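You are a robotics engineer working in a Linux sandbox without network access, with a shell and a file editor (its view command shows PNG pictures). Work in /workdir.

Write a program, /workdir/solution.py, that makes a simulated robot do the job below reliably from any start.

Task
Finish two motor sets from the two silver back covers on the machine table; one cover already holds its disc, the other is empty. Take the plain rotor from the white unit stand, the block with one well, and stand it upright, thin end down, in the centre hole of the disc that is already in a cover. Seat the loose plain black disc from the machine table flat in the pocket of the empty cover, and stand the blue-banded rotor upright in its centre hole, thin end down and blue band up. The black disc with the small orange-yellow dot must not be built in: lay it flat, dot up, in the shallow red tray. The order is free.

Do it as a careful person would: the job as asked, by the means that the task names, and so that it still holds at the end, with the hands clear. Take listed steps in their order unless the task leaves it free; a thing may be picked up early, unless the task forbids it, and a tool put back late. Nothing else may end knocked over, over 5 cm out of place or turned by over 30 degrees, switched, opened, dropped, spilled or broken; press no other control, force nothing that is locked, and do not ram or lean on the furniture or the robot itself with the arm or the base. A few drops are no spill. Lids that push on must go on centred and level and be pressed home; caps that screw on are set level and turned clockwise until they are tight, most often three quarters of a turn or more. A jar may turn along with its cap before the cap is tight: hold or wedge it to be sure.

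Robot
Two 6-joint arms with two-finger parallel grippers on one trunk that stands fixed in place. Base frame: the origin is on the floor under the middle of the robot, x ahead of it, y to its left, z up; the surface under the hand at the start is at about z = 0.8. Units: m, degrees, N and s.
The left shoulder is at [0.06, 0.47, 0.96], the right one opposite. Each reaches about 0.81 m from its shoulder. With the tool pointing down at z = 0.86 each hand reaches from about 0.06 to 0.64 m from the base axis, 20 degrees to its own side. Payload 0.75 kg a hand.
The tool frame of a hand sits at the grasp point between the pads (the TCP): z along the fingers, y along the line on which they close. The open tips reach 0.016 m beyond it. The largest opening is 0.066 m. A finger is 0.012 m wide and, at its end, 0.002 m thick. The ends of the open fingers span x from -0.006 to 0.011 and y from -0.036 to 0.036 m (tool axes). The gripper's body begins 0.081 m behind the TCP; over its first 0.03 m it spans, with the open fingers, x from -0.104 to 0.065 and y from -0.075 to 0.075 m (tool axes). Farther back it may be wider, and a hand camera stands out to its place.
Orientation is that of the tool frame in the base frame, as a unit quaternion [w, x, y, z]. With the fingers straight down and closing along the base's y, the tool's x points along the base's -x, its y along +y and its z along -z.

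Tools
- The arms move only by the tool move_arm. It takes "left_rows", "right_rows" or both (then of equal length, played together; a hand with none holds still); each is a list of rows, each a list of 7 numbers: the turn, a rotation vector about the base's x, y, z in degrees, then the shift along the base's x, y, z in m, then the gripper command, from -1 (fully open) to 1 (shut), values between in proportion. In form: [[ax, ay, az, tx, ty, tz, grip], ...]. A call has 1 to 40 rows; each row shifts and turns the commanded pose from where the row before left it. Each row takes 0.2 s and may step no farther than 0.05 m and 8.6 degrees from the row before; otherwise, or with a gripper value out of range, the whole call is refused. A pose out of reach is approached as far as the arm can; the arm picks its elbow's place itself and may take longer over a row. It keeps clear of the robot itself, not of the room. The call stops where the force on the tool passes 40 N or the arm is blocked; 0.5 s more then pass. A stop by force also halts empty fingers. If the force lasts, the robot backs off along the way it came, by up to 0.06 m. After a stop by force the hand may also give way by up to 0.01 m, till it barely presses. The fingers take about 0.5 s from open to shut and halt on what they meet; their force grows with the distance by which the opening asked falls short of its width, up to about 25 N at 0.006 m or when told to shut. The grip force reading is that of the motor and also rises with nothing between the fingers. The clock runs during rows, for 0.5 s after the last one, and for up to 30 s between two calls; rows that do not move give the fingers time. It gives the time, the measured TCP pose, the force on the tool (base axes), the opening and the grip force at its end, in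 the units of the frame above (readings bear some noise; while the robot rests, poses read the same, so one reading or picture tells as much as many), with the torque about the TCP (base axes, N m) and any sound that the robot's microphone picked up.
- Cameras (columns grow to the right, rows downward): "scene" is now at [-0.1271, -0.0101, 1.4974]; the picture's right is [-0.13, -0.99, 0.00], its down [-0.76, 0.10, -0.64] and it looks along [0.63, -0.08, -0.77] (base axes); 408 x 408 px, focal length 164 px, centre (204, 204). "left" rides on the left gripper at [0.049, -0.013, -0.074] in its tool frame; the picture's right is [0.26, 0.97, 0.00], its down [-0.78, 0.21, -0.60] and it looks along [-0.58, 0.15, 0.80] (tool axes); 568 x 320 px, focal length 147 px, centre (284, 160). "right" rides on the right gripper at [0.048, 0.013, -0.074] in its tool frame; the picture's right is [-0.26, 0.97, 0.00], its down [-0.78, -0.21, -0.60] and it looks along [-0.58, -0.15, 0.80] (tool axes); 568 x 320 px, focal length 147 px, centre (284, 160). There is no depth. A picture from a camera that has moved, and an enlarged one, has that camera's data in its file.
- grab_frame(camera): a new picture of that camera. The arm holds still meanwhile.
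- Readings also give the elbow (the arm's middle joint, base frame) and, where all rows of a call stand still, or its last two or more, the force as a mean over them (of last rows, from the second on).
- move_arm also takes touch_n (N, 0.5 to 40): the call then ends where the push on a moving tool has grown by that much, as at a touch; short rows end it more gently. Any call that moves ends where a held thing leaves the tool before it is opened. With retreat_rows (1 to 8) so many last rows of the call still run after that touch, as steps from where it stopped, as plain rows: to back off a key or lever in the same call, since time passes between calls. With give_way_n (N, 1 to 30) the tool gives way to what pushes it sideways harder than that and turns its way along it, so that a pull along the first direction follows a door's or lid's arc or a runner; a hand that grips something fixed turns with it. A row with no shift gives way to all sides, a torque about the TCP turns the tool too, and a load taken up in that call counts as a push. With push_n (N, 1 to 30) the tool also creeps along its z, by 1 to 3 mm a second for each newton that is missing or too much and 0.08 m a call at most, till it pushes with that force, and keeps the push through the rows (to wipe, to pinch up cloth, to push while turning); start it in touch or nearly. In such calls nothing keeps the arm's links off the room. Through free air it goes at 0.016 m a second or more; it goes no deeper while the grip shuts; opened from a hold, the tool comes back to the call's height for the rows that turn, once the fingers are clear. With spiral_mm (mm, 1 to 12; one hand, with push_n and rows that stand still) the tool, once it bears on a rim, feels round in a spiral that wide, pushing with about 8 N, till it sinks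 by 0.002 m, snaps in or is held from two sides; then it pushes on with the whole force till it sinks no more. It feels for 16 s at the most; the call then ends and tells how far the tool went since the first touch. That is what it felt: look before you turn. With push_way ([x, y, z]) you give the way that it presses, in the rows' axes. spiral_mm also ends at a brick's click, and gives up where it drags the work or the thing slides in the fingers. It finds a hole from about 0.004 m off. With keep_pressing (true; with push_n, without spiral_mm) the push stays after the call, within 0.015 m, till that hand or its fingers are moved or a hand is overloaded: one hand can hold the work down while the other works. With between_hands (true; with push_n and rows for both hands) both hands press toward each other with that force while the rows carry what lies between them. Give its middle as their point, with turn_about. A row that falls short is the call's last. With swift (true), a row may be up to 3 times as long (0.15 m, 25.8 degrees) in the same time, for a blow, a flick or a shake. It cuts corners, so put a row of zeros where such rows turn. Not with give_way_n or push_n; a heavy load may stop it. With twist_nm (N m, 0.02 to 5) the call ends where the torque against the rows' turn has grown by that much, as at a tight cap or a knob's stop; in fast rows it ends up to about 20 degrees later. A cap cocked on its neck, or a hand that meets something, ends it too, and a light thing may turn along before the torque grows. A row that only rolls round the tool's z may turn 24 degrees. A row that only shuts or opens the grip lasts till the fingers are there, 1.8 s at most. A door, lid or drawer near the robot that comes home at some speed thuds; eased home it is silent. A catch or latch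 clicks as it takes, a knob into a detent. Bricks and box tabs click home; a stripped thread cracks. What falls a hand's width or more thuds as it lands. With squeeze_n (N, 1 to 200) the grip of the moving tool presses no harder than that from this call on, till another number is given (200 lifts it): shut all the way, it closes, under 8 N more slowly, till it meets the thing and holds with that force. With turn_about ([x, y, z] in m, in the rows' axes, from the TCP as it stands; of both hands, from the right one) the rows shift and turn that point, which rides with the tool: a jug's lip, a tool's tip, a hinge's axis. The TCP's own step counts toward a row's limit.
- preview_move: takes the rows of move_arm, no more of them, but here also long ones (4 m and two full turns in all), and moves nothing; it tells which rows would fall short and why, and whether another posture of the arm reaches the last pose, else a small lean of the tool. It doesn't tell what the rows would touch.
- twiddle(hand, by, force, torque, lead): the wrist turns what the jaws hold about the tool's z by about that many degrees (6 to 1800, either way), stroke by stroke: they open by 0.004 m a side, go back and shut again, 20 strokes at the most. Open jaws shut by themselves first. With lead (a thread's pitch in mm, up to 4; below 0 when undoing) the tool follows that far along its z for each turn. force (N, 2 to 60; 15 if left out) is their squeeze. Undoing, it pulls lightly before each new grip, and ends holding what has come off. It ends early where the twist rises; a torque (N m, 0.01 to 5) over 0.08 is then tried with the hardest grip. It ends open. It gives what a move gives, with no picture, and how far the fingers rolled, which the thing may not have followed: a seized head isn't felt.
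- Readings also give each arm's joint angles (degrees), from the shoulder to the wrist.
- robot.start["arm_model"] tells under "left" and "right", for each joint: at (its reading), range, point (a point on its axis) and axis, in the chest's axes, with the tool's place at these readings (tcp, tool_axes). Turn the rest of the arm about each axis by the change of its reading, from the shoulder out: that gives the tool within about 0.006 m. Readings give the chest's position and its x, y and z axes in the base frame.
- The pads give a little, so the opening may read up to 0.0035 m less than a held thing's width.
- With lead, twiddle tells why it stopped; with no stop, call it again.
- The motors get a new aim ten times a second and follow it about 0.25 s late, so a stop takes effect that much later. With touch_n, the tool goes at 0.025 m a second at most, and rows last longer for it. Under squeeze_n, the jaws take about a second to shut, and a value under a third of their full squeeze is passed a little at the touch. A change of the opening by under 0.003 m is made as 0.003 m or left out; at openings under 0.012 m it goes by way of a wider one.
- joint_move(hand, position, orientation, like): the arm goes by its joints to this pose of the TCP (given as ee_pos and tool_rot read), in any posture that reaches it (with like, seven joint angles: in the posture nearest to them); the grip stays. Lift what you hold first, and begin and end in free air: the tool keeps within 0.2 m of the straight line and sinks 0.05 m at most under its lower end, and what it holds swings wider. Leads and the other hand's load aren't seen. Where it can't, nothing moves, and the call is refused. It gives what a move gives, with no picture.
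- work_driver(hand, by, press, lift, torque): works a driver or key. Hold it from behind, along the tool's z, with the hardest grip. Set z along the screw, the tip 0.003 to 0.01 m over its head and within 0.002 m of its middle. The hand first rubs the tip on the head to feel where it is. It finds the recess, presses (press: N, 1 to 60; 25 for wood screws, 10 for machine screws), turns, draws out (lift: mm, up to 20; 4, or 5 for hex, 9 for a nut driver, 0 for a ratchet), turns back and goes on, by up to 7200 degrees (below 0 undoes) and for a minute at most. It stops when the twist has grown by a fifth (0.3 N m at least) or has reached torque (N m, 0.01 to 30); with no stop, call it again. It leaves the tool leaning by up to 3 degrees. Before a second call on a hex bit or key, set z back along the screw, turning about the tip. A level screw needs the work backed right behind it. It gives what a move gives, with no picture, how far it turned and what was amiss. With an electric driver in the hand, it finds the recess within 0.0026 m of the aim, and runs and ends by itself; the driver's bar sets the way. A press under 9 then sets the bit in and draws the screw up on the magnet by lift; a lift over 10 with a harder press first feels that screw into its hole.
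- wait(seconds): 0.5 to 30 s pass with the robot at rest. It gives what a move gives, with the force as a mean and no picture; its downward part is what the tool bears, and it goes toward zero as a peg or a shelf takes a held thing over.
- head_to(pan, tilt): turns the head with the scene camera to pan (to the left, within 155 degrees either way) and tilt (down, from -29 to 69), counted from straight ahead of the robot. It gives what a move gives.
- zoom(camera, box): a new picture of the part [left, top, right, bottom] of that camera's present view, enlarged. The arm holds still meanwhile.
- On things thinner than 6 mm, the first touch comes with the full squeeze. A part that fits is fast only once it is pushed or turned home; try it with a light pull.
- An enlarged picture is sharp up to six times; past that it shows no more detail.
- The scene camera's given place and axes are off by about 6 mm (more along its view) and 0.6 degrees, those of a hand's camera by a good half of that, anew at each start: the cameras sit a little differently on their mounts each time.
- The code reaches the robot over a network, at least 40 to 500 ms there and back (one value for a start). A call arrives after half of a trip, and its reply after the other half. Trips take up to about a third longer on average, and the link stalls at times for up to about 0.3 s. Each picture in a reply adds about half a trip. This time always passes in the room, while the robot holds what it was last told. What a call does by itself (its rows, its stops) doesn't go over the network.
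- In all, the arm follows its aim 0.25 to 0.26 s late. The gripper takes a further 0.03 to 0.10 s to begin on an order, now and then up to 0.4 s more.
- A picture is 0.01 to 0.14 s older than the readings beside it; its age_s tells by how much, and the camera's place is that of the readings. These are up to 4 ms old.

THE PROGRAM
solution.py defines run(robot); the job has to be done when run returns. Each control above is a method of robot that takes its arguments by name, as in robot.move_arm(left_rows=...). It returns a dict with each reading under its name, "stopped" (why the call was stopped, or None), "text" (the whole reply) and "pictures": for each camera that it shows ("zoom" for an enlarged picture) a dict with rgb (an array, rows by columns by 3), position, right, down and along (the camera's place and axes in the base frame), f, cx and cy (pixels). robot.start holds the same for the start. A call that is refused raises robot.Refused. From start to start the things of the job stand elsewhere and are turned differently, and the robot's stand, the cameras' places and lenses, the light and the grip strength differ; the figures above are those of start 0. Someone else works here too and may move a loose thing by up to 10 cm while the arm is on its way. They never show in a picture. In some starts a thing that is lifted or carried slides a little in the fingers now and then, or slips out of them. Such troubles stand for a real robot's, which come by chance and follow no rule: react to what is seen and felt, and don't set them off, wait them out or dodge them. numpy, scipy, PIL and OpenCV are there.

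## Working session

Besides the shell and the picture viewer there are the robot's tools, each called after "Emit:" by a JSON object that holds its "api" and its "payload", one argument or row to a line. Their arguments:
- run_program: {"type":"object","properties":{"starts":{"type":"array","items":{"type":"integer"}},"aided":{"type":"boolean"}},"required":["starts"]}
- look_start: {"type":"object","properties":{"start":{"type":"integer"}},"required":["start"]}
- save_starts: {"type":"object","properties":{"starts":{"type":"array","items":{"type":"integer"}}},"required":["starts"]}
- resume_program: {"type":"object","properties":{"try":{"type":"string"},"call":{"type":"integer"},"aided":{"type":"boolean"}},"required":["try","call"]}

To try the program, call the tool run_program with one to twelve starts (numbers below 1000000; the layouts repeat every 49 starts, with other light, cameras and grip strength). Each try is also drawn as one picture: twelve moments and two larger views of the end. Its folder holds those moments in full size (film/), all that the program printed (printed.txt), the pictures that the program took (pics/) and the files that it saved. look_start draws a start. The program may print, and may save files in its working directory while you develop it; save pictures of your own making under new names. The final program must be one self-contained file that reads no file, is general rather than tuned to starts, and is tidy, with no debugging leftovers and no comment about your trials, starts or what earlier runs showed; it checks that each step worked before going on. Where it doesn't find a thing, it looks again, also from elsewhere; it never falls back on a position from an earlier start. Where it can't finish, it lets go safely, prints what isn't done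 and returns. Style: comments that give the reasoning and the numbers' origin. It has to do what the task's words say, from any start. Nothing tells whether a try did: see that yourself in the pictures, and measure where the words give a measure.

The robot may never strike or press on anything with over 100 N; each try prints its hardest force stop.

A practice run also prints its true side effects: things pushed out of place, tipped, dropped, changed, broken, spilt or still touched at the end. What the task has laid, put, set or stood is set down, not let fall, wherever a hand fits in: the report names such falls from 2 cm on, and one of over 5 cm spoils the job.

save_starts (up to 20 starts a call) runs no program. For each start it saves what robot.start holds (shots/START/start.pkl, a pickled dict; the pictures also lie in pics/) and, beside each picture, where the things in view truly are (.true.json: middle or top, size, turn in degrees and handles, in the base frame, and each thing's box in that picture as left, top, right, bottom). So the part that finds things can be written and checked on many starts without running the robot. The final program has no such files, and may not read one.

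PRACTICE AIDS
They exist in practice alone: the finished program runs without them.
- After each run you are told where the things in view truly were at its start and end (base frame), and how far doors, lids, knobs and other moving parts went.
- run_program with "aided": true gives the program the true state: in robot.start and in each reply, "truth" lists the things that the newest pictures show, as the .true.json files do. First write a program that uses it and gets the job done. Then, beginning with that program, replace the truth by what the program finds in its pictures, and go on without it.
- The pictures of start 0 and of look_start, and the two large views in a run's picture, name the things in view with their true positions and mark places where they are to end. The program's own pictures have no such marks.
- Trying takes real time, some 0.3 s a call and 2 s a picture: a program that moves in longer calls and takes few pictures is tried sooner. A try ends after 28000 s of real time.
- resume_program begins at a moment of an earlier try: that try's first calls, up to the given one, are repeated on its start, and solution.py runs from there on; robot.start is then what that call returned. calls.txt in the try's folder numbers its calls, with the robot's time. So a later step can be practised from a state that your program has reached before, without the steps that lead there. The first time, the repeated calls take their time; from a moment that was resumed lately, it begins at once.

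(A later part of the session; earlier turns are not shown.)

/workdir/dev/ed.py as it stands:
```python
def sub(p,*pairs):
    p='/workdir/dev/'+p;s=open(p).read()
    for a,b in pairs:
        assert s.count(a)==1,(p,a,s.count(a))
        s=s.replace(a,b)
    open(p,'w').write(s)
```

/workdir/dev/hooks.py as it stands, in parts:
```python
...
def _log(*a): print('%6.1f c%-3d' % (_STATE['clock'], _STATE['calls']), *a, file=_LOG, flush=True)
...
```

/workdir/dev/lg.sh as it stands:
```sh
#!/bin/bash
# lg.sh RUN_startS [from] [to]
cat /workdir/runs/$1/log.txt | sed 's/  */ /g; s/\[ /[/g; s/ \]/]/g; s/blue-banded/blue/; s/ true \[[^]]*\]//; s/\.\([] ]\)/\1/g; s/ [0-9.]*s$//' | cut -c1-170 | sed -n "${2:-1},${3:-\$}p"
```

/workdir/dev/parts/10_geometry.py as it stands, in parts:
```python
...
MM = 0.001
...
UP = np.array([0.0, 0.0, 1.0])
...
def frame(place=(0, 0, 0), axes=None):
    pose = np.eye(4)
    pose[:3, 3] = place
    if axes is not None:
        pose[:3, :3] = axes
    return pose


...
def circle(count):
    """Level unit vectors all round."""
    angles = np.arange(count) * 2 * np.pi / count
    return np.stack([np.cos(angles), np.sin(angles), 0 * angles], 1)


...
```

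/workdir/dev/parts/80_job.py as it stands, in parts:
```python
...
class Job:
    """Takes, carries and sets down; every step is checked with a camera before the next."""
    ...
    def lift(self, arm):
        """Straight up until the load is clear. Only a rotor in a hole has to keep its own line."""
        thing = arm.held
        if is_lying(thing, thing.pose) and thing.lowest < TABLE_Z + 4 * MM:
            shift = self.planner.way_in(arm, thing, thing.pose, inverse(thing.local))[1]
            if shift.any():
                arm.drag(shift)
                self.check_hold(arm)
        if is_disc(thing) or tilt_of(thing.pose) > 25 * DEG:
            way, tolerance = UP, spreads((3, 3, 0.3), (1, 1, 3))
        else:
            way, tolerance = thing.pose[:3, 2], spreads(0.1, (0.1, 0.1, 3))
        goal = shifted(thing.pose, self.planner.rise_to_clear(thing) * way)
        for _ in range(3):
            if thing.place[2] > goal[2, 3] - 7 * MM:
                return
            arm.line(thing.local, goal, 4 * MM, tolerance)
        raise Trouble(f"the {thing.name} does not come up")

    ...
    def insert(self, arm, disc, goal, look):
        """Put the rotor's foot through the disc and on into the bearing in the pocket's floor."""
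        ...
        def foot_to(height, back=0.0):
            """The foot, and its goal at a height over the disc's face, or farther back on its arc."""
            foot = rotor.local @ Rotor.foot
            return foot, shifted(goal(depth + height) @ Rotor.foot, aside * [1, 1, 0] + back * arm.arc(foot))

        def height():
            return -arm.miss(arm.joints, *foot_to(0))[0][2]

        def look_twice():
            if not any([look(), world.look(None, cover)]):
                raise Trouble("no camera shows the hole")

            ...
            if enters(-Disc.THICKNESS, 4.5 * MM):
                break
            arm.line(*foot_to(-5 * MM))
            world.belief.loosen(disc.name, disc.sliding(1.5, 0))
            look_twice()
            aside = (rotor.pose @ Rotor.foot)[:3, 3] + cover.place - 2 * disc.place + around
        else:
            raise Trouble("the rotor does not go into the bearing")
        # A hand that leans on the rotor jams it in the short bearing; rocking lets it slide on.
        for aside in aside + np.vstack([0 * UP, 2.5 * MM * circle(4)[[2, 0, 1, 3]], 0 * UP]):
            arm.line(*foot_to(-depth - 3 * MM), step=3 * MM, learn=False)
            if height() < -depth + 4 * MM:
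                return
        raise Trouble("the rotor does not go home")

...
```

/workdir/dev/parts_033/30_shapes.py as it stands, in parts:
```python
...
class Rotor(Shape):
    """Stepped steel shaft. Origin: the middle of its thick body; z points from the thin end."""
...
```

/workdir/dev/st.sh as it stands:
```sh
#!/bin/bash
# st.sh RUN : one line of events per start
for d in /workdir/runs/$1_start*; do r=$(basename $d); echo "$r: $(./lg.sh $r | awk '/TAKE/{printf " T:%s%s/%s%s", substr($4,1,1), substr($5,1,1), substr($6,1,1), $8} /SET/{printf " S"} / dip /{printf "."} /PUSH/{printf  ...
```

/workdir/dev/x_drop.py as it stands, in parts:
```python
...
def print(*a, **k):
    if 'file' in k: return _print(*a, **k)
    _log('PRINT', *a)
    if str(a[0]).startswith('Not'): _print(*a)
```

Emit:
{"api": "run_program", "payload": {
  "starts": [67,54,34,33],
  "aided": true
}}

```text
start 67: the program ran to its end; ended at 248 s after 148 calls; force stops 0; side effects: none; picture: runs/035_start67/film.png
truly, at the start (base frame, m): rotor middle [0.527, 0.065, 0.912], turned -90.0 degrees; inertia disc bore top [0.465, 0.23, 0.798], turned -102.0 degrees; inertia disc middle [0.35, -0.11, 0.804], turned 96.0 degrees; back cover pocket top [0.495, -0.075, 0.813], turned 20.0 degrees; blue banded rotor middle [0.505, -0.253, 0.82], turned -90.0 degrees; inertia disc bore top [0.35, -0.11, 0.785], turned -81.0 degrees; test disc middle [0.399, 0.072, 0.806], turned -80.0 degrees; red reject tray top [0.698, -0.262, 0.803], turned -20.0 degrees; bench scale middle [0.46, -0.45, 0.809], turned -90.0 degrees; back cover middle [0.495, -0.075, 0.812], turned 22.0 degrees; bench scale tare button middle [0.374, -0.505, 0.819], slid to -0.0 (shut 0.0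, open 0.002); arbor press ram middle [0.71, -0.45, 1.123], slid to 0.0 (shut 0.0, open 0.039); red reject tray middle [0.698, -0.262, 0.815], turned -20.0 degrees; white unit stand middle [0.527, 0.065, 0.834], turned -90.0 degrees; arbor press lever middle [0.716, -0.495, 1.228], turned to -0.0 degrees (shut 0.0, open 90.0); top drawer middle [0.486, 0.626, 0.637], slid to 0.0 (shut 0.0, open 0.34)
truly, at the end (base frame, m): rotor middle [0.465, 0.229, 0.88], turned -106.0 degrees; inertia disc bore top [0.465, 0.23, 0.798], turned -102.0 degrees; inertia disc middle [0.494, -0.075, 0.817], turned 83.0 degrees; back cover pocket top [0.494, -0.076, 0.813], turned 20.0 degrees; blue banded rotor middle [0.495, -0.075, 0.88], turned 70.0 degrees; inertia disc bore top [0.494, -0.075, 0.798], turned -94.0 degrees; test disc middle [0.675, -0.257, 0.81], turned -168.0 degrees; red reject tray top [0.698, -0.262, 0.803], turned -20.0 degrees; bench scale tare button middle [0.374, -0.505, 0.819], slid to -0.0 (shut 0.0, open 0.002); bench scale middle [0.46, -0.45, 0.809], turned -90.0 degrees; gauge measure button middle [0.395, -0.668, 0.842], slid to -0.0 (shut 0.0, open 0.004); inertia disc middle [0.465, 0.23, 0.817], turned -90.0 degrees; back cover middle [0.465, 0.23, 0.812], turned -90.0 degrees; back button middle [0.622, 0.4, 0.839], slid to -0.0 (shut 0.0, open 0.004); arbor press ram middle [0.71, -0.45, 1.123], slid to 0.0 (shut 0.0, open 0.039); press power switch middle [0.626, 0.25, 0.844], turned to 90.0 degrees (shut 0.0, open 90.0)
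truly, parts that move: bench scale tare button slides from 0 (shut) to 2 (open) mm: -0 at the start, -0 to -0 on the way, -0 at the end; arbor press ram slides from 0 (shut) to 39 (open) mm: 0 at the start, 0 to 0 on the way, 0 at the end; arbor press lever turns from 0 (shut) to 90 (open) degrees: -0 at the start, -0 to -0 on the way, -0 at the end; top drawer slides from 0 (shut) to 340 (open) mm: 0 at the start, 0 to 0 on the way, 0 at the end; gauge measure button slides from 0 (shut) to 4 (open) mm: -0 at the start, -0 to -0 on the way, -0 at the end; gauge probe slides from 0 (shut) to 60 (open) mm: -0 at the start, -0 to -0 on the way, -0 at the end; back button slides from 0 (shut) to 4 (open) mm: -0 at the start, -0 to -0 on the way, -0 at the end; index button slides from 0 (shut) to 4 (open) mm: -0 at the start, -0 to -0 on the way, -0 at the end

start 54: the program ran to its end; ended at 337 s after 175 calls; force stops 0; side effects: none; picture: runs/035_start54/film.png
truly, at the start (base frame, m): rotor middle [0.527, 0.015, 0.912], turned -90.0 degrees; inertia disc bore top [0.465, 0.18, 0.798], turned -102.0 degrees; inertia disc middle [0.352, -0.256, 0.804], turned -44.0 degrees; back cover pocket top [0.52, -0.155, 0.813], turned 84.0 degrees; blue banded rotor middle [0.505, -0.302, 0.82], turned -90.0 degrees; inertia disc bore top [0.352, -0.256, 0.785], turned 139.0 degrees; test disc middle [0.419, -0.114, 0.806], turned -130.0 degrees; red reject tray top [0.72, -0.264, 0.803], turned 16.0 degrees; bench scale middle [0.46, -0.5, 0.809], turned -90.0 degrees; bench scale tare button middle [0.374, -0.555, 0.819], slid to -0.0 (shut 0.0, open 0.002); back cover middle [0.52, -0.155, 0.812], turned 86.0 degrees; arbor press ram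 middle [0.71, -0.5, 1.123], slid to 0.0 (shut 0.0, open 0.039); top drawer middle [0.486, 0.576, 0.637], slid to 0.0 (shut 0.0, open 0.34)
truly, at the end (base frame, m): rotor middle [0.467, 0.178, 0.88], turned -170.0 degrees; inertia disc bore top [0.466, 0.179, 0.798], turned -102.0 degrees; inertia disc middle [0.52, -0.155, 0.817], turned -43.0 degrees; back cover pocket top [0.52, -0.155, 0.813], turned 84.0 degrees; blue banded rotor middle [0.521, -0.154, 0.88], turned 87.0 degrees; inertia disc bore top [0.52, -0.155, 0.798], turned 140.0 degrees; test disc middle [0.696, -0.271, 0.81], turned -56.0 degrees; red reject tray top [0.72, -0.264, 0.803], turned 16.0 degrees; bench scale tare button middle [0.374, -0.555, 0.819], slid to -0.0 (shut 0.0, open 0.002); bench scale middle [0.46, -0.5, 0.809], turned -90.0 degrees; gauge measure button middle [0.395, -0.718, 0.842], slid to -0.0 (shut 0.0, open 0.004); inertia disc middle [0.466, 0.179, 0.817], turned -90.0 degrees; back cover middle [0.466, 0.179, 0.812], turned -90.0 degrees; arbor press ram middle [0.71, -0.5, 1.123], slid to 0.0 (shut 0.0, open 0.039); back cover middle [0.52, -0.155, 0.812], turned 86.0 degrees; press power switch middle [0.626, 0.2, 0.844], turned to 90.0 degrees (shut 0.0, open 90.0)
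truly, parts that move: bench scale tare button slides from 0 (shut) to 2 (open) mm: -0 at the start, -0 to -0 on the way, -0 at the end; arbor press ram slides from 0 (shut) to 39 (open) mm: 0 at the start, 0 to 0 on the way, 0 at the end; top drawer slides from 0 (shut) to 340 (open) mm: 0 at the start, 0 to 0 on the way, 0 at the end; gauge measure button slides from 0 (shut) to 4 (open) mm: -0 at the start, -0 to -0 on the way, -0 at the end; gauge probe slides from 0 (shut) to 60 (open) mm: -0 at the start, -0 to -0 on the way, -0 at the end; arbor press lever turns from 0 (shut) to 90 (open) degrees: -0 at the start, -0 to -0 on the way, -0 at the end; index button slides from 0 (shut) to 4 (open) mm: -0 at the start, -0 to -0 on the way, -0 at the end; back button slides from 0 (shut) to 4 (open) mm: -0 at the start, -0 to -0 on the way, -0 at the end
the right arm stopped: stopped in row 6 (right hand): the held thing left the tool; the commanded pose is now the measured one
the blue-banded rotor is not in the fingers, which read 0 mm

start 34: the program ran to its end; ended at 277 s after 171 calls; force stops 0; side effects: none; picture: runs/035_start34/film.png
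truly, at the start (base frame, m): rotor middle [0.477, 0.115, 0.912], turned -90.0 degrees; inertia disc bore top [0.415, 0.28, 0.798], turned -102.0 degrees; inertia disc middle [0.298, -0.075, 0.804], turned 8.0 degrees; back cover pocket top [0.442, -0.028, 0.813], turned 152.0 degrees; blue banded rotor middle [0.455, -0.203, 0.82], turned -90.0 degrees; inertia disc bore top [0.298, -0.075, 0.785], turned -169.0 degrees; test disc middle [0.336, 0.149, 0.806], turned -34.0 degrees; red reject tray top [0.66, -0.22, 0.803], turned -6.0 degrees; back cover middle [0.442, -0.028, 0.812], turned 154.0 degrees; white unit stand middle [0.477, 0.115, 0.834], turned -90.0 degrees; top drawer middle [0.436, 0.676, 0.637], slid to 0.0 (shut 0.0, open 0.34); bench scale middle [0.41, -0.4, 0.809], turned -90.0 degrees; bench scale tare button middle [0.324, -0.455, 0.819], slid to -0.0 (shut 0.0, open 0.002); green rack middle [0.595, 0.06, 0.811], turned -90.0 degrees
truly, at the end (base frame, m): rotor middle [0.415, 0.279, 0.88], turned -112.0 degrees; inertia disc bore top [0.415, 0.279, 0.798], turned -102.0 degrees; inertia disc middle [0.444, -0.028, 0.817], turned -9.0 degrees; back cover pocket top [0.443, -0.028, 0.813], turned 152.0 degrees; blue banded rotor middle [0.444, -0.028, 0.88], turned 85.0 degrees; inertia disc bore top [0.444, -0.028, 0.798], turned 174.0 degrees; test disc middle [0.656, -0.222, 0.81], turned -65.0 degrees; red reject tray top [0.66, -0.22, 0.803], turned -6.0 degrees; bench scale tare button middle [0.324, -0.455, 0.819], slid to -0.0 (shut 0.0, open 0.002); bench scale middle [0.41, -0.4, 0.809], turned -90.0 degrees; gauge measure button middle [0.345, -0.618, 0.842], slid to -0.0 (shut 0.0, open 0.004); gauge probe middle [0.4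, -0.694, 0.955], slid to -0.0 (shut 0.0, open 0.06); inertia disc middle [0.415, 0.279, 0.817], turned -90.0 degrees; back cover middle [0.415, 0.279, 0.812], turned -90.0 degrees; arbor press ram middle [0.66, -0.4, 1.123], slid to 0.0 (shut 0.0, open 0.039); press power switch middle [0.576, 0.3, 0.844], turned to 90.0 degrees (shut 0.0, open 90.0)
truly, parts that move: top drawer slides from 0 (shut) to 340 (open) mm: 0 at the start, 0 to 0 on the way, 0 at the end; bench scale tare button slides from 0 (shut) to 2 (open) mm: -0 at the start, -0 to -0 on the way, -0 at the end; gauge measure button slides from 0 (shut) to 4 (open) mm: -0 at the start, -0 to -0 on the way, -0 at the end; arbor press ram slides from 0 (shut) to 39 (open) mm: 0 at the start, 0 to 0 on the way, 0 at the end; arbor press lever turns from 0 (shut) to 90 (open) degrees: -0 at the start, -0 to -0 on the way, -0 at the end; gauge air valve turns from 0 (shut) to 90 (open) degrees: 0 at the start, 0 to 0 on the way, 0 at the end; balancer lid turns from 0 (shut) to 95 (open) degrees: -0 at the start, -0 to -0 on the way, -0 at the end; press power switch turns from 0 (shut) to 90 (open) degrees: 90 at the start, 90 to 90 on the way, 90 at the end
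the right camera does not show the dotted disc where it should be

start 33: the program ran to its end; ended at 306 s after 176 calls; force stops 0; side effects: none; picture: runs/035_start33/film.png
truly, at the start (base frame, m): rotor middle [0.477, 0.065, 0.912], turned -90.0 degrees; inertia disc bore top [0.415, 0.23, 0.798], turned -102.0 degrees; inertia disc middle [0.372, -0.125, 0.804], turned 173.0 degrees; back cover pocket top [0.481, -0.069, 0.813], turned -93.0 degrees; blue banded rotor middle [0.455, -0.253, 0.82], turned -90.0 degrees; inertia disc bore top [0.372, -0.125, 0.785], turned -4.0 degrees; test disc middle [0.343, -0.03, 0.806], turned -41.0 degrees; red reject tray top [0.665, -0.219, 0.803], turned -115.0 degrees; back cover middle [0.481, -0.069, 0.812], turned -91.0 degrees; white unit stand middle [0.477, 0.065, 0.834], turned -90.0 degrees; top drawer middle [0.436, 0.626, 0.637], slid to 0.0 (shut 0.0, open 0.34); bench scale middle [0.41, -0.45, 0.809], turned -90.0 degrees; green rack middle [0.595, 0.01, 0.811], turned -90.0 degrees; bench scale tare button middle [0.324, -0.505, 0.819], slid to -0.0 (shut 0.0, open 0.002); red reject tray middle [0.665, -0.219, 0.815], turned -115.0 degrees
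truly, at the end (base frame, m): rotor middle [0.414, 0.229, 0.88], turned 175.0 degrees; inertia disc bore top [0.414, 0.229, 0.798], turned -102.0 degrees; inertia disc middle [0.482, -0.067, 0.817], turned 173.0 degrees; back cover pocket top [0.482, -0.067, 0.813], turned -93.0 degrees; blue banded rotor middle [0.482, -0.066, 0.88], turned 69.0 degrees; inertia disc bore top [0.482, -0.067, 0.798], turned -4.0 degrees; test disc middle [0.663, -0.219, 0.81], turned -118.0 degrees; red reject tray top [0.665, -0.219, 0.803], turned -115.0 degrees; bench scale tare button middle [0.324, -0.505, 0.819], slid to -0.0 (shut 0.0, open 0.002); bench scale middle [0.41, -0.45, 0.809], turned -90.0 degrees; gauge measure button middle [0.345, -0.668, 0.842], slid to -0.0 (shut 0.0, open 0.004); inertia disc middle [0.414, 0.229, 0.817], turned -90.0 degrees; gauge probe middle [0.4, -0.744, 0.955], slid to -0.0 (shut 0.0, open 0.06); back cover middle [0.414, 0.23, 0.812], turned -90.0 degrees; arbor press ram middle [0.66, -0.45, 1.123], slid to 0.0 (shut 0.0, open 0.039); press power switch middle [0.576, 0.25, 0.844], turned to 90.0 degrees (shut 0.0, open 90.0)
truly, parts that move: top drawer slides from 0 (shut) to 340 (open) mm: 0 at the start, 0 to 0 on the way, 0 at the end; bench scale tare button slides from 0 (shut) to 2 (open) mm: -0 at the start, -0 to -0 on the way, -0 at the end; gauge measure button slides from 0 (shut) to 4 (open) mm: -0 at the start, -0 to -0 on the way, -0 at the end; gauge probe slides from 0 (shut) to 60 (open) mm: -0 at the start, -0 to -0 on the way, -0 at the end; arbor press ram slides from 0 (shut) to 39 (open) mm: 0 at the start, 0 to 0 on the way, 0 at the end; arbor press lever turns from 0 (shut) to 90 (open) degrees: -0 at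 the start, -0 to -0 on the way, -0 at the end; gauge air valve turns from 0 (shut) to 90 (open) degrees: 0 at the start, 0 to 0 on the way, 0 at the end; press power switch turns from 0 (shut) to 90 (open) degrees: 90 at the start, 90 to 90 on the way, 90 at the end
```

```bash
cd /workdir/dev; ./st.sh 035; for d in ../runs/035_*; do r=$(basename $d); echo $r; ./lg.sh $r | awk '/JAM/{p=1} p{print} /jaws 54|PRINT/{p=0}' | cut -c1-120; done; ./lg.sh 035_start54 | awk '/TAKE blue/{p=1} p' | cut -c1-150 | head -40
```

```text
035_start33:  | T:pr/l45 S... T:pd/r15 S. PUSH T:dd/r25 S. T:br/r60 Sd.. |
035_start34:  | T:pr/l45 S.. T:pd/r15 S... T:dd/r35 ! | T:dd/r25 S. T:br/r60 Sd... |
035_start54:  | T:pr/l50 S... T:pd/r5 S. T:dd/r35 S. T:br/r60 Sd ! ! | T:br/r55 Sd.. |
035_start67:  | T:pr/l50 S.. T:pd/r15 S.. T:dd/r35 S. T:br/r65 Sd.. |
035_start33
 113.8 c53 JAM [0.8 -0.6 -0]
 115.9 c54 line miss [-1.1 -3.2 4 -0.4 0.2] F [-4 2 -3] over -2.4
 117.5 c55 jaws 54 -> 53.8
 287.9 c161 JAM [0.7 0.7 -0]
 290.2 c162 line miss [2.2 3.8 4.5 0.5 -0.1] F [-4 -2 -7] over 0.3
 291.7 c163 jaws 54 -> 54.4
035_start34
 82.3 c42 JAM [0.9 -0.5 -0]
 84.3 c43 line miss [0.3 -3.4 3.4 -0.4 0.5] F [-8 0 -6] over -2.7
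 85.7 c44 jaws 54 -> 53.5
 260.9 c156 JAM [0.7 0.8 -0]
 263.1 c157 line miss [1.6 2.5 4 0.4 0.4] F [-10 -6 -7] over 0.7
 264.6 c158 jaws 54 -> 54.3
035_start54
 105.6 c46 JAM [0.8 -0.6 -0]
 107.8 c47 line miss [1.9 -2.2 3.6 -0.2 0.3] F [-6 2 -7] over -0.9
 109.4 c48 jaws 54 -> 54.4
 317.1 c160 JAM [0.8 0.6 -0]
 319.6 c161 line miss [0.9 1 3.9 0.2 -0] F [-10 -5 -8] over 0.0
 321.2 c162 jaws 54 -> 54.2
035_start67
 85.2 c44 JAM [0.9 -0.5 -0]
 87.5 c45 line miss [0.1 -1.6 3.3 -0.3 0.6] F [-10 3 -7] over -1.3
 89.0 c46 jaws 54 -> 54.4
 230.9 c133 JAM [0.7 0.7 -0]
 233.2 c134 line miss [2.5 3 3.8 0.5 0] F [-5 -2 -8] over 0.5
 234.7 c135 jaws 54 -> 54.2
 214.4 c107 TAKE blue rotor right lean 60
 218.4 c108 jaws 54 -> 54.0
 224.1 c109 travel right to [502 -303.6 914.5] miss [-1.5 0.7 -5.9 -0.1 0.8 0.2] q [16.4 50.2 44.3 12.4 115.6 15.4] zero [0.8 0.2 0.2 -3 -0.9 3.3]
 224.1 c109 fingers right True [-0.5 1.8 0.5 -0.2 -0.2 0.1]
 224.1 c110 v060 right blue rotor ok f309 sup 0.69 n 132 sur 3.2 err [4 -2.5 -0.1] tilt 90.0/90
 227.3 c111 line miss [-1.4 0.2 1.5 0 -0.1] F [19 5 0] over -2.3
 227.3 c112 v061 right blue rotor ok f243 sup 0.65 n 121 sur 2.4 err [3.8 -2.6 -0.1] tilt 90.0/90
 231.2 c113 line miss [-0.5 -1.1 1.2 -0 -0] F [-14 -4 -2] over -2.2
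 231.2 c114 v062 right blue rotor ok f172 sup 0.69 n 125 sur 2.6 err [3.2 -3 -0.2] tilt 90.0/90
 233.5 c115 edge miss [1 -0.1 1.8 0 -0.4] F [-2 0 -1]
 235.1 c116 jaws 0 -> 39.2
 235.1 c117 v063 right blue rotor HELD ok f160 sup 0.72 n 106 sur 1.8 err [3.2 -2.2 -0.9] tilt 89.2/90
 235.1 c118 v064 right blue rotor HELD ok f147 sup 0.73 n 107 sur 0.5 err [3.2 -2.4 -2.6] tilt 89.0/90
 235.1 c118 taken; grip error [-3.9 0.2 1.5 0.1 0.4 0]
 235.1 c118 SET blue rotor
 235.1 c118 DRAG [-60 -0 -0]
 240.7 c119 line miss [1.6 -0.3 0.3 0 -0.5] F [-6 -3 -1] over -2.3
 240.7 c120 v065 right blue rotor HELD ok f163 sup 0.72 n 106 sur 0.3 err [2.8 -2.3 -2.7] tilt 88.8/90
 243.8 c121 PRINT the right arm stopped: stopped in row 6 (right hand): the held thing left the tool; the commanded pose is now the measured one
 243.8 c121 PRINT the blue rotor is not in the fingers, which read 0 mm
 245.4 c122 jaws 14 -> 14.0
 252.5 c123 travel right to [330 -440 1040] miss [-0.5 0 -6.4 -0.3 0.5 0.1] q [5.8 -16.1 111.8 2.6 85.3 3.2] zero [0.7 0.2 0.2 -2.8 -0.8 3.2]
 252.5 c123 fingers right True [-0.5 1.8 0.5 -0.2 -0.2 0.1]
 252.5 c123 fingers left True [-3.7 2.8 -3.6 0.1 0 -0.1]
 252.5 c132 v066 scene stand ok f1106 sup 1.00 n 80 sur 0.7 err [4.2 -1.8 0.2] tilt 0.1/0
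 252.5 c132 v067 scene tray ok f1106 sup 1.00 n 78 sur 1.1 err [4.2 -2 0.1] tilt 0.1/0
 252.5 c132 v068 scene filled cover ok f1106 sup 0.75 n 45 sur 0.4 err [4.2 -1.5 -0] tilt 0.0/0
 252.5 c132 v069 scene empty cover ok f1106 sup 0.83 n 60 sur 0.5 err [4 -2.2 -0.1] tilt 0.2/0
 252.5 c132 v070 scene dotted disc ok f1106 sup 0.93 n 97 sur 0.7 err [2.4 -1.7 0.4] tilt 0.5/0
 252.5 c132 v071 scene plain rotor ok f1106 sup 0.73 n 78 sur 1.2 err [3.8 -1.2 0.3] tilt 0.1/0
 252.5 c132 find blue rotor BlueRotor err [2.7 -1.6 0] tilt 90.0/90
 252.5 c132 STOCK done [1, 1, 1, 0]
 252.5 c132 TAKE blue rotor right lean 55
 269.1 c133 jaws 54 -> 54.0
 276.2 c134 travel right to [444.4 -309.1 914.5] miss [-1.1 -1.1 -1.8 -0.2 0.2 -0.3] q [18 39.3 65.5 11.3 109.9 11.3] zero [0.8 0.1 0.2 -2.8 -0.8 3.2]
 276.2 c134 fingers right True [-0.5 1.7 0.5 -0.2 -0.2 0.1]
 276.2 c135 v072 right blue rotor ok f314 sup 0.75 n 142 sur 2.2 err [3 -1.9 -0] tilt 90.0/90
 279.3 c136 line miss [-0.9 0.3 -2.8 -0 0.4] F [2 2 -3] over -3.0
 279.3 c137 v073 right blue rotor ok f233 sup 0.71 n 130 sur 2.2 err [2.8 -1.9 -0] tilt 90.0/90
 283.1 c138 line miss [-0.5 -0.6 -0.1 -0 0.1] F [0 0 -2] over -2.9
```

```bash
cd /workdir/dev; sed -n '196,201p' ../runs/034_start67/calls.txt | cut -c1-200; cat > ../solution.py <<'EOF'
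import numpy as np
def run(robot):
    def show(tag, r):
        print(tag, np.round(np.array(r['right_ee_pos'])*1e3,1), r['right_ft_force'], r.get('stopped'))
        for t in r.get('truth', []):
            if t['name'] in ('blue banded rotor',) or (t['name'] in ('back cover','inertia disc') and t.get('centre',[0,1])[1] < 0): print('    ', t['name'], t.get('centre'), t.get('tilt'))
    show('start', robot.start)
    show('pic', robot.grab_frame(camera='right'))
    for dx, dy in ((-6,0),(12,0),(-6,6),(0,-12),(0,6)):
        r = robot.move_arm(right_rows=[[0,0,0,dx*1e-3/2,dy*1e-3/2,0,1]]*2+[[0,0,0,0,0,0,1]]*2)
        show((dx,dy), r)
EOF
```

```text
196 339.6 s move_arm
197 341.7 s move_arm
198 343.8 s move_arm
199 345.9 s move_arm
200 349.0 s move_arm
201 349.2 s zoom
```

Emit:
{"api": "resume_program", "payload": {
  "try": "034_start67",
  "call": 197,
  "aided": true
}}

```text
start 67: the program crashed; ended at 342 s after 1 calls; force stops 0; side effects: spare rotor is still touched; picture: runs/036_start67/film.png
truly, at the start (base frame, m): rotor middle [0.527, 0.065, 0.912], turned -90.0 degrees; inertia disc bore top [0.465, 0.23, 0.798], turned -102.0 degrees; inertia disc middle [0.35, -0.11, 0.804], turned 96.0 degrees; back cover pocket top [0.495, -0.075, 0.813], turned 20.0 degrees; blue banded rotor middle [0.505, -0.253, 0.82], turned -90.0 degrees; inertia disc bore top [0.35, -0.11, 0.785], turned -81.0 degrees; test disc middle [0.399, 0.072, 0.806], turned -80.0 degrees; red reject tray top [0.698, -0.262, 0.803], turned -20.0 degrees; bench scale middle [0.46, -0.45, 0.809], turned -90.0 degrees; back cover middle [0.495, -0.075, 0.812], turned 22.0 degrees; bench scale tare button middle [0.374, -0.505, 0.819], slid to -0.0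 (shut 0.0, open 0.002); arbor press ram middle [0.71, -0.45, 1.123], slid to 0.0 (shut 0.0, open 0.039); red reject tray middle [0.698, -0.262, 0.815], turned -20.0 degrees; white unit stand middle [0.527, 0.065, 0.834], turned -90.0 degrees; arbor press lever middle [0.716, -0.495, 1.228], turned to -0.0 degrees (shut 0.0, open 90.0); top drawer middle [0.486, 0.626, 0.637], slid to 0.0 (shut 0.0, open 0.34)
truly, at the end (base frame, m): rotor middle [0.466, 0.23, 0.88], turned -103.0 degrees; inertia disc bore top [0.465, 0.23, 0.798], turned -102.0 degrees; inertia disc middle [0.495, -0.077, 0.817], turned 94.0 degrees; back cover pocket top [0.495, -0.077, 0.813], turned 19.0 degrees; blue banded rotor middle [0.496, -0.076, 0.88], turned -147.0 degrees; inertia disc bore top [0.495, -0.077, 0.798], turned -83.0 degrees; red reject tray top [0.698, -0.262, 0.803], turned -20.0 degrees; back cover middle [0.495, -0.077, 0.812], turned 21.0 degrees; white unit stand middle [0.527, 0.065, 0.834], turned -90.0 degrees; green rack middle [0.645, 0.01, 0.811], turned -90.0 degrees; red reject tray middle [0.698, -0.262, 0.815], turned -20.0 degrees; inertia disc middle [0.465, 0.23, 0.817], turned -90.0 degrees; back cover middle [0.465, 0.23, 0.812], turned -90.0 degrees; red emergency stop middle [0.665, 0.195, 0.858], slid to 0.0 (shut 0.0, open 0.008); back button middle [0.622, 0.4, 0.839], slid to -0.0 (shut 0.0, open 0.004); press power switch middle [0.626, 0.25, 0.844], turned to 90.0 degrees (shut 0.0, open 90.0)
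truly, parts that move: bench scale tare button slides from 0 (shut) to 2 (open) mm: -0 at the start, -0 to -0 on the way, -0 at the end; arbor press ram slides from 0 (shut) to 39 (open) mm: 0 at the start, 0 to 0 on the way, 0 at the end; arbor press lever turns from 0 (shut) to 90 (open) degrees: -0 at the start, -0 to -0 on the way, -0 at the end; top drawer slides from 0 (shut) to 340 (open) mm: 0 at the start, 0 to 0 on the way, 0 at the end; gauge measure button slides from 0 (shut) to 4 (open) mm: -0 at the start, -0 to -0 on the way, -0 at the end; gauge probe slides from 0 (shut) to 60 (open) mm: -0 at the start, -0 to -0 on the way, -0 at the end; back button slides from 0 (shut) to 4 (open) mm: -0 at the start, -0 to -0 on the way, -0 at the end; red emergency stop slides from 0 (shut) to 8 (open) mm: 0 at the start, 0 to 0 on the way, 0 at the end
start [484.5 -73.  875.9] [-4.1, -2.8, -6.9] None
     inertia disc [0.495, -0.077, 0.817] 0
     blue banded rotor [0.496, -0.076, 0.88] 0
     back cover [0.495, -0.077, 0.812] 0
Traceback (most recent call last):
  File "solution.py", line 8, in run
    show('pic', robot.grab_frame(camera='right'))
    ~~~~^^^^^^^^^^^^^^^^^^^^^^^^^^^^^^^^^^^^^^^^^
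  File "solution.py", line 4, in show
    print(tag, np.round(np.array(r['right_ee_pos'])*1e3,1), r['right_ft_force'], r.get('stopped'))
                                 ~^^^^^^^^^^^^^^^^
KeyError: 'right_ee_pos'
```

```bash
cd /workdir/dev; cat > /tmp/e.py <<'EOF'
import sys; sys.path.insert(0,'/workdir/dev')
from ed import sub
sub('parts/80_job.py',("""        # A hand that leans on the rotor jams it in the short bearing; rocking lets it slide on.
        for aside in aside + np.vstack([0 * UP, 2.5 * MM * circle(4)[[2, 0, 1, 3]], 0 * UP]):
            arm.line(*foot_to(-depth - 3 * MM), step=3 * MM, learn=False)
""","""        for _ in range(3):
            arm.line(*foot_to(-depth - 3 * MM), step=3 * MM, learn=False)
            if height() > -depth + 4 * MM:      # it may be home all the same, having slid in the fingers
                look_twice()
"""))
EOF
python3 /tmp/e.py
cat > x_jam.py <<'EOF'
_ins = Job.insert
def _i(self, arm, disc, goal, look):
    old = arm.line; state = dict(first=True)
    def line(part, goal, step=10 * MM, *a, **k):
        if k.get('learn') is False and state['first']:
            state['first'] = False
            t = arm.held; t.base = t.base @ frame(6 * MM * UP); _log('JAM'); part = t.local @ Rotor.foot
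        return old(part, goal, step, *a, **k)
    arm.line = line
    try: return _ins(self, arm, disc, goal, look)
    finally: del arm.line
Job.insert = _i
EOF
./build.sh x_jam.py
```

```text
(no output)
```

Emit:
{"api": "run_program", "payload": {
  "starts": [63,64,65,68],
  "aided": true
}}

```text
start 63: the program ran to its end; ended at 284 s after 162 calls; force stops 0; side effects: none; picture: runs/037_start63/film.png
truly, at the start (base frame, m): rotor middle [0.477, 0.065, 0.912], turned -90.0 degrees; inertia disc bore top [0.415, 0.23, 0.798], turned -102.0 degrees; inertia disc middle [0.309, -0.205, 0.804], turned 123.0 degrees; back cover pocket top [0.445, -0.162, 0.813], turned 144.0 degrees; blue banded rotor middle [0.455, -0.253, 0.82], turned -90.0 degrees; inertia disc bore top [0.309, -0.205, 0.785], turned -54.0 degrees; test disc middle [0.358, 0.12, 0.806], turned -174.0 degrees; red reject tray top [0.689, -0.277, 0.803], turned -8.0 degrees; back cover middle [0.445, -0.162, 0.812], turned 146.0 degrees; white unit stand middle [0.477, 0.065, 0.834], turned -90.0 degrees; bench scale middle [0.41, -0.45, 0.809], turned -90.0 degrees; top drawer middle [0.436, 0.626, 0.637], slid to 0.0 (shut 0.0, open 0.34); bench scale tare button middle [0.324, -0.505, 0.819], slid to -0.0 (shut 0.0, open 0.002); green rack middle [0.595, 0.01, 0.811], turned -90.0 degrees; arbor press ram middle [0.66, -0.45, 1.123], slid to 0.0 (shut 0.0, open 0.039)
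truly, at the end (base frame, m): rotor middle [0.415, 0.229, 0.88], turned -102.0 degrees; inertia disc bore top [0.415, 0.229, 0.798], turned -102.0 degrees; inertia disc middle [0.446, -0.161, 0.817], turned 123.0 degrees; back cover pocket top [0.446, -0.162, 0.813], turned 144.0 degrees; blue banded rotor middle [0.446, -0.161, 0.88], turned 85.0 degrees; inertia disc bore top [0.446, -0.161, 0.798], turned -54.0 degrees; test disc middle [0.686, -0.279, 0.81], turned 167.0 degrees; red reject tray top [0.689, -0.277, 0.803], turned -8.0 degrees; bench scale tare button middle [0.324, -0.505, 0.819], slid to -0.0 (shut 0.0, open 0.002); bench scale middle [0.41, -0.45, 0.809], turned -90.0 degrees; gauge measure button middle [0.345, -0.668, 0.842], slid to -0.0 (shut 0.0, open 0.004); gauge probe middle [0.4, -0.744, 0.955], slid to -0.0 (shut 0.0, open 0.06); inertia disc middle [0.415, 0.229, 0.817], turned -90.0 degrees; back cover middle [0.415, 0.229, 0.812], turned -90.0 degrees; arbor press ram middle [0.66, -0.45, 1.123], slid to 0.0 (shut 0.0, open 0.039); press power switch middle [0.576, 0.25, 0.844], turned to 90.0 degrees (shut 0.0, open 90.0)
truly, parts that move: top drawer slides from 0 (shut) to 340 (open) mm: 0 at the start, 0 to 0 on the way, 0 at the end; bench scale tare button slides from 0 (shut) to 2 (open) mm: -0 at the start, -0 to -0 on the way, -0 at the end; arbor press ram slides from 0 (shut) to 39 (open) mm: 0 at the start, 0 to 0 on the way, 0 at the end; gauge measure button slides from 0 (shut) to 4 (open) mm: -0 at the start, -0 to -0 on the way, -0 at the end; gauge probe slides from 0 (shut) to 60 (open) mm: -0 at the start, -0 to -0 on the way, -0 at the end; arbor press lever turns from 0 (shut) to 90 (open) degrees: -0 at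 the start, -0 to -0 on the way, -0 at the end; press power switch turns from 0 (shut) to 90 (open) degrees: 90 at the start, 90 to 90 on the way, 90 at the end; index button slides from 0 (shut) to 4 (open) mm: -0 at the start, -0 to -0 on the way, -0 at the end

start 64: the program ran to its end; ended at 224 s after 158 calls; force stops 0; side effects: none; picture: runs/037_start64/film.png
truly, at the start (base frame, m): rotor middle [0.477, 0.115, 0.912], turned -90.0 degrees; inertia disc bore top [0.415, 0.28, 0.798], turned -102.0 degrees; inertia disc middle [0.335, -0.048, 0.804], turned 46.0 degrees; back cover pocket top [0.454, -0.085, 0.813], turned -112.0 degrees; blue banded rotor middle [0.455, -0.203, 0.82], turned -90.0 degrees; inertia disc bore top [0.335, -0.048, 0.785], turned -131.0 degrees; test disc middle [0.332, 0.083, 0.806], turned -123.0 degrees; red reject tray top [0.681, -0.198, 0.803], turned 18.0 degrees; back cover middle [0.454, -0.085, 0.812], turned -110.0 degrees; bench scale middle [0.41, -0.4, 0.809], turned -90.0 degrees; bench scale tare button middle [0.324, -0.455, 0.819], slid to -0.0 (shut 0.0, open 0.002); white unit stand middle [0.477, 0.115, 0.834], turned -90.0 degrees; red reject tray middle [0.681, -0.198, 0.815], turned 18.0 degrees; arbor press ram middle [0.66, -0.4, 1.123], slid to 0.0 (shut 0.0, open 0.039); green rack middle [0.595, 0.06, 0.811], turned -90.0 degrees
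truly, at the end (base frame, m): rotor middle [0.416, 0.279, 0.88], turned -105.0 degrees; inertia disc bore top [0.416, 0.279, 0.798], turned -102.0 degrees; inertia disc middle [0.455, -0.083, 0.817], turned 31.0 degrees; back cover pocket top [0.454, -0.083, 0.813], turned -112.0 degrees; blue banded rotor middle [0.455, -0.082, 0.88], turned 70.0 degrees; inertia disc bore top [0.455, -0.083, 0.798], turned -146.0 degrees; test disc middle [0.659, -0.207, 0.81], turned -151.0 degrees; red reject tray top [0.681, -0.198, 0.803], turned 18.0 degrees; bench scale tare button middle [0.324, -0.455, 0.819], slid to -0.0 (shut 0.0, open 0.002); bench scale middle [0.41, -0.4, 0.809], turned -90.0 degrees; gauge measure button middle [0.345, -0.618, 0.842], slid to -0.0 (shut 0.0, open 0.004); gauge probe middle [0.4, -0.694, 0.955], slid to -0.0 (shut 0.0, open 0.06); inertia disc middle [0.416, 0.279, 0.817], turned -90.0 degrees; back cover middle [0.415, 0.279, 0.812], turned -90.0 degrees; arbor press ram middle [0.66, -0.4, 1.123], slid to 0.0 (shut 0.0, open 0.039); press power switch middle [0.576, 0.3, 0.844], turned to 90.0 degrees (shut 0.0, open 90.0)
truly, parts that move: bench scale tare button slides from 0 (shut) to 2 (open) mm: -0 at the start, -0 to -0 on the way, -0 at the end; arbor press ram slides from 0 (shut) to 39 (open) mm: 0 at the start, 0 to 0 on the way, 0 at the end; gauge measure button slides from 0 (shut) to 4 (open) mm: -0 at the start, -0 to -0 on the way, -0 at the end; arbor press lever turns from 0 (shut) to 90 (open) degrees: -0 at the start, -0 to -0 on the way, -0 at the end; gauge air valve turns from 0 (shut) to 90 (open) degrees: 0 at the start, 0 to 0 on the way, 0 at the end; balancer power switch turns from 0 (shut) to 90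 (open) degrees: 0 at the start, 0 to 0 on the way, 0 at the end; press power switch turns from 0 (shut) to 90 (open) degrees: 90 at the start, 90 to 90 on the way, 90 at the end; back button slides from 0 (shut) to 4 (open) mm: -0 at the start, -0 to -0 on the way, -0 at the end

start 65: the program ran to its end; ended at 435 s after 306 calls; force stops 0; side effects: none; picture: runs/037_start65/film.png
truly, at the start (base frame, m): rotor middle [0.477, 0.115, 0.912], turned -90.0 degrees; inertia disc bore top [0.415, 0.28, 0.798], turned -102.0 degrees; inertia disc middle [0.304, -0.148, 0.804], turned -123.0 degrees; back cover pocket top [0.435, -0.078, 0.813], turned 8.0 degrees; blue banded rotor middle [0.455, -0.202, 0.82], turned -90.0 degrees; inertia disc bore top [0.304, -0.148, 0.785], turned 60.0 degrees; test disc middle [0.32, 0.173, 0.806], turned -69.0 degrees; red reject tray top [0.712, -0.182, 0.803], turned 92.0 degrees; back cover middle [0.435, -0.078, 0.812], turned 10.0 degrees; top drawer middle [0.436, 0.676, 0.637], slid to 0.0 (shut 0.0, open 0.34); bench scale middle [0.41, -0.4, 0.809], turned -90.0 degrees; back button middle [0.572, 0.45, 0.839], slid to -0.0 (shut 0.0, open 0.004); white unit stand middle [0.477, 0.115, 0.834], turned -90.0 degrees; bench scale tare button middle [0.324, -0.455, 0.819], slid to -0.0 (shut 0.0, open 0.002); arbor press ram middle [0.66, -0.4, 1.123], slid to 0.0 (shut 0.0, open 0.039); green rack middle [0.595, 0.06, 0.811], turned -90.0 degrees
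truly, at the end (base frame, m): rotor middle [0.416, 0.279, 0.88], turned -110.0 degrees; inertia disc bore top [0.416, 0.279, 0.798], turned -102.0 degrees; inertia disc middle [0.434, -0.079, 0.817], turned -129.0 degrees; back cover pocket top [0.435, -0.078, 0.813], turned 8.0 degrees; blue banded rotor middle [0.455, -0.202, 0.82], turned -90.0 degrees; inertia disc bore top [0.434, -0.079, 0.798], turned 54.0 degrees; test disc middle [0.689, -0.204, 0.81], turned -127.0 degrees; red reject tray top [0.712, -0.182, 0.803], turned 92.0 degrees; bench scale tare button middle [0.324, -0.455, 0.819], slid to -0.0 (shut 0.0, open 0.002); bench scale middle [0.41, -0.4, 0.809], turned -90.0 degrees; gauge measure button middle [0.345, -0.618, 0.842], slid to -0.0 (shut 0.0, open 0.004); gauge probe middle [0.4, -0.694, 0.955], slid to -0.0 (shut 0.0, open 0.06); inertia disc middle [0.416, 0.279, 0.817], turned -90.0 degrees; back cover middle [0.415, 0.28, 0.812], turned -90.0 degrees; press button middle [0.572, 0.4, 0.839], slid to -0.0 (shut 0.0, open 0.004); counter reset button middle [0.572, 0.35, 0.839], slid to -0.0 (shut 0.0, open 0.004)
truly, parts that move: top drawer slides from 0 (shut) to 340 (open) mm: 0 at the start, 0 to 0 on the way, 0 at the end; back button slides from 0 (shut) to 4 (open) mm: -0 at the start, -0 to -0 on the way, -0 at the end; bench scale tare button slides from 0 (shut) to 2 (open) mm: -0 at the start, -0 to -0 on the way, -0 at the end; arbor press ram slides from 0 (shut) to 39 (open) mm: 0 at the start, 0 to 0 on the way, 0 at the end; gauge measure button slides from 0 (shut) to 4 (open) mm: -0 at the start, -0 to -0 on the way, -0 at the end; gauge probe slides from 0 (shut) to 60 (open) mm: -0 at the start, -0 to -0 on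 the way, -0 at the end; arbor press lever turns from 0 (shut) to 90 (open) degrees: -0 at the start, -0 to -0 on the way, -0 at the end; counter reset button slides from 0 (shut) to 4 (open) mm: -0 at the start, -0 to -0 on the way, -0 at the end
the left camera does not show the plain rotor where it should be
the plain disc does not show in the pocket
Not done: the plain disc is not seen in place in the empty cover.
Not done: the blue-banded rotor is not seen in place in the plain disc.

start 68: the program ran to its end; ended at 311 s after 165 calls; force stops 0; side effects: none; picture: runs/037_start68/film.png
truly, at the start (base frame, m): rotor middle [0.477, 0.115, 0.912], turned -90.0 degrees; inertia disc bore top [0.415, 0.28, 0.798], turned -102.0 degrees; inertia disc middle [0.318, -0.086, 0.804], turned 130.0 degrees; back cover pocket top [0.453, -0.107, 0.813], turned -97.0 degrees; blue banded rotor middle [0.455, -0.202, 0.82], turned -90.0 degrees; inertia disc bore top [0.318, -0.086, 0.785], turned -47.0 degrees; test disc middle [0.428, -0.018, 0.806], turned 81.0 degrees; red reject tray top [0.646, -0.223, 0.803], turned 82.0 degrees; white unit stand middle [0.477, 0.115, 0.834], turned -90.0 degrees; inertia disc middle [0.415, 0.28, 0.817], turned -90.0 degrees; back cover middle [0.415, 0.28, 0.812], turned -90.0 degrees; back cover middle [0.453, -0.107, 0.812], turned -95.0 degrees; green rack middle [0.595, 0.06, 0.811], turned -90.0 degrees; red emergency stop middle [0.615, 0.245, 0.858], slid to 0.0 (shut 0.0, open 0.008); press power switch middle [0.576, 0.3, 0.844], turned to 90.0 degrees (shut 0.0, open 90.0); bench scale middle [0.41, -0.4, 0.809], turned -90.0 degrees
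truly, at the end (base frame, m): rotor middle [0.417, 0.279, 0.88], turned -112.0 degrees; inertia disc bore top [0.416, 0.278, 0.798], turned -101.0 degrees; inertia disc middle [0.453, -0.105, 0.817], turned 112.0 degrees; back cover pocket top [0.453, -0.106, 0.813], turned -97.0 degrees; blue banded rotor middle [0.454, -0.105, 0.88], turned 83.0 degrees; inertia disc bore top [0.453, -0.105, 0.798], turned -65.0 degrees; test disc middle [0.621, -0.221, 0.81], turned 7.0 degrees; red reject tray top [0.646, -0.223, 0.803], turned 82.0 degrees; bench scale tare button middle [0.324, -0.455, 0.819], slid to -0.0 (shut 0.0, open 0.002); bench scale middle [0.41, -0.4, 0.809], turned -90.0 degrees; gauge measure button middle [0.345, -0.618, 0.842], slid to -0.0 (shut 0.0, open 0.004); gauge probe middle [0.4, -0.694, 0.955], slid to -0.0 (shut 0.0, open 0.06); inertia disc middle [0.416, 0.278, 0.817], turned -89.0 degrees; back cover middle [0.416, 0.279, 0.812], turned -90.0 degrees; arbor press ram middle [0.66, -0.4, 1.123], slid to 0.0 (shut 0.0, open 0.039); press power switch middle [0.576, 0.3, 0.844], turned to 90.0 degrees (shut 0.0, open 90.0)
truly, parts that move: red emergency stop slides from 0 (shut) to 8 (open) mm: 0 at the start, 0 to 0 on the way, 0 at the end; press power switch turns from 0 (shut) to 90 (open) degrees: 90 at the start, 90 to 90 on the way, 90 at the end; bench scale tare button slides from 0 (shut) to 2 (open) mm: -0 at the start, -0 to -0 on the way, -0 at the end; gauge measure button slides from 0 (shut) to 4 (open) mm: -0 at the start, -0 to -0 on the way, -0 at the end; gauge probe slides from 0 (shut) to 60 (open) mm: -0 at the start, -0 to -0 on the way, -0 at the end; arbor press ram slides from 0 (shut) to 39 (open) mm: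 0 at the start, 0 to 0 on the way, 0 at the end; back button slides from 0 (shut) to 4 (open) mm: -0 at the start, -0 to -0 on the way, -0 at the end; press button slides from 0 (shut) to 4 (open) mm: -0 at the start, -0 to -0 on the way, -0 at the end
```

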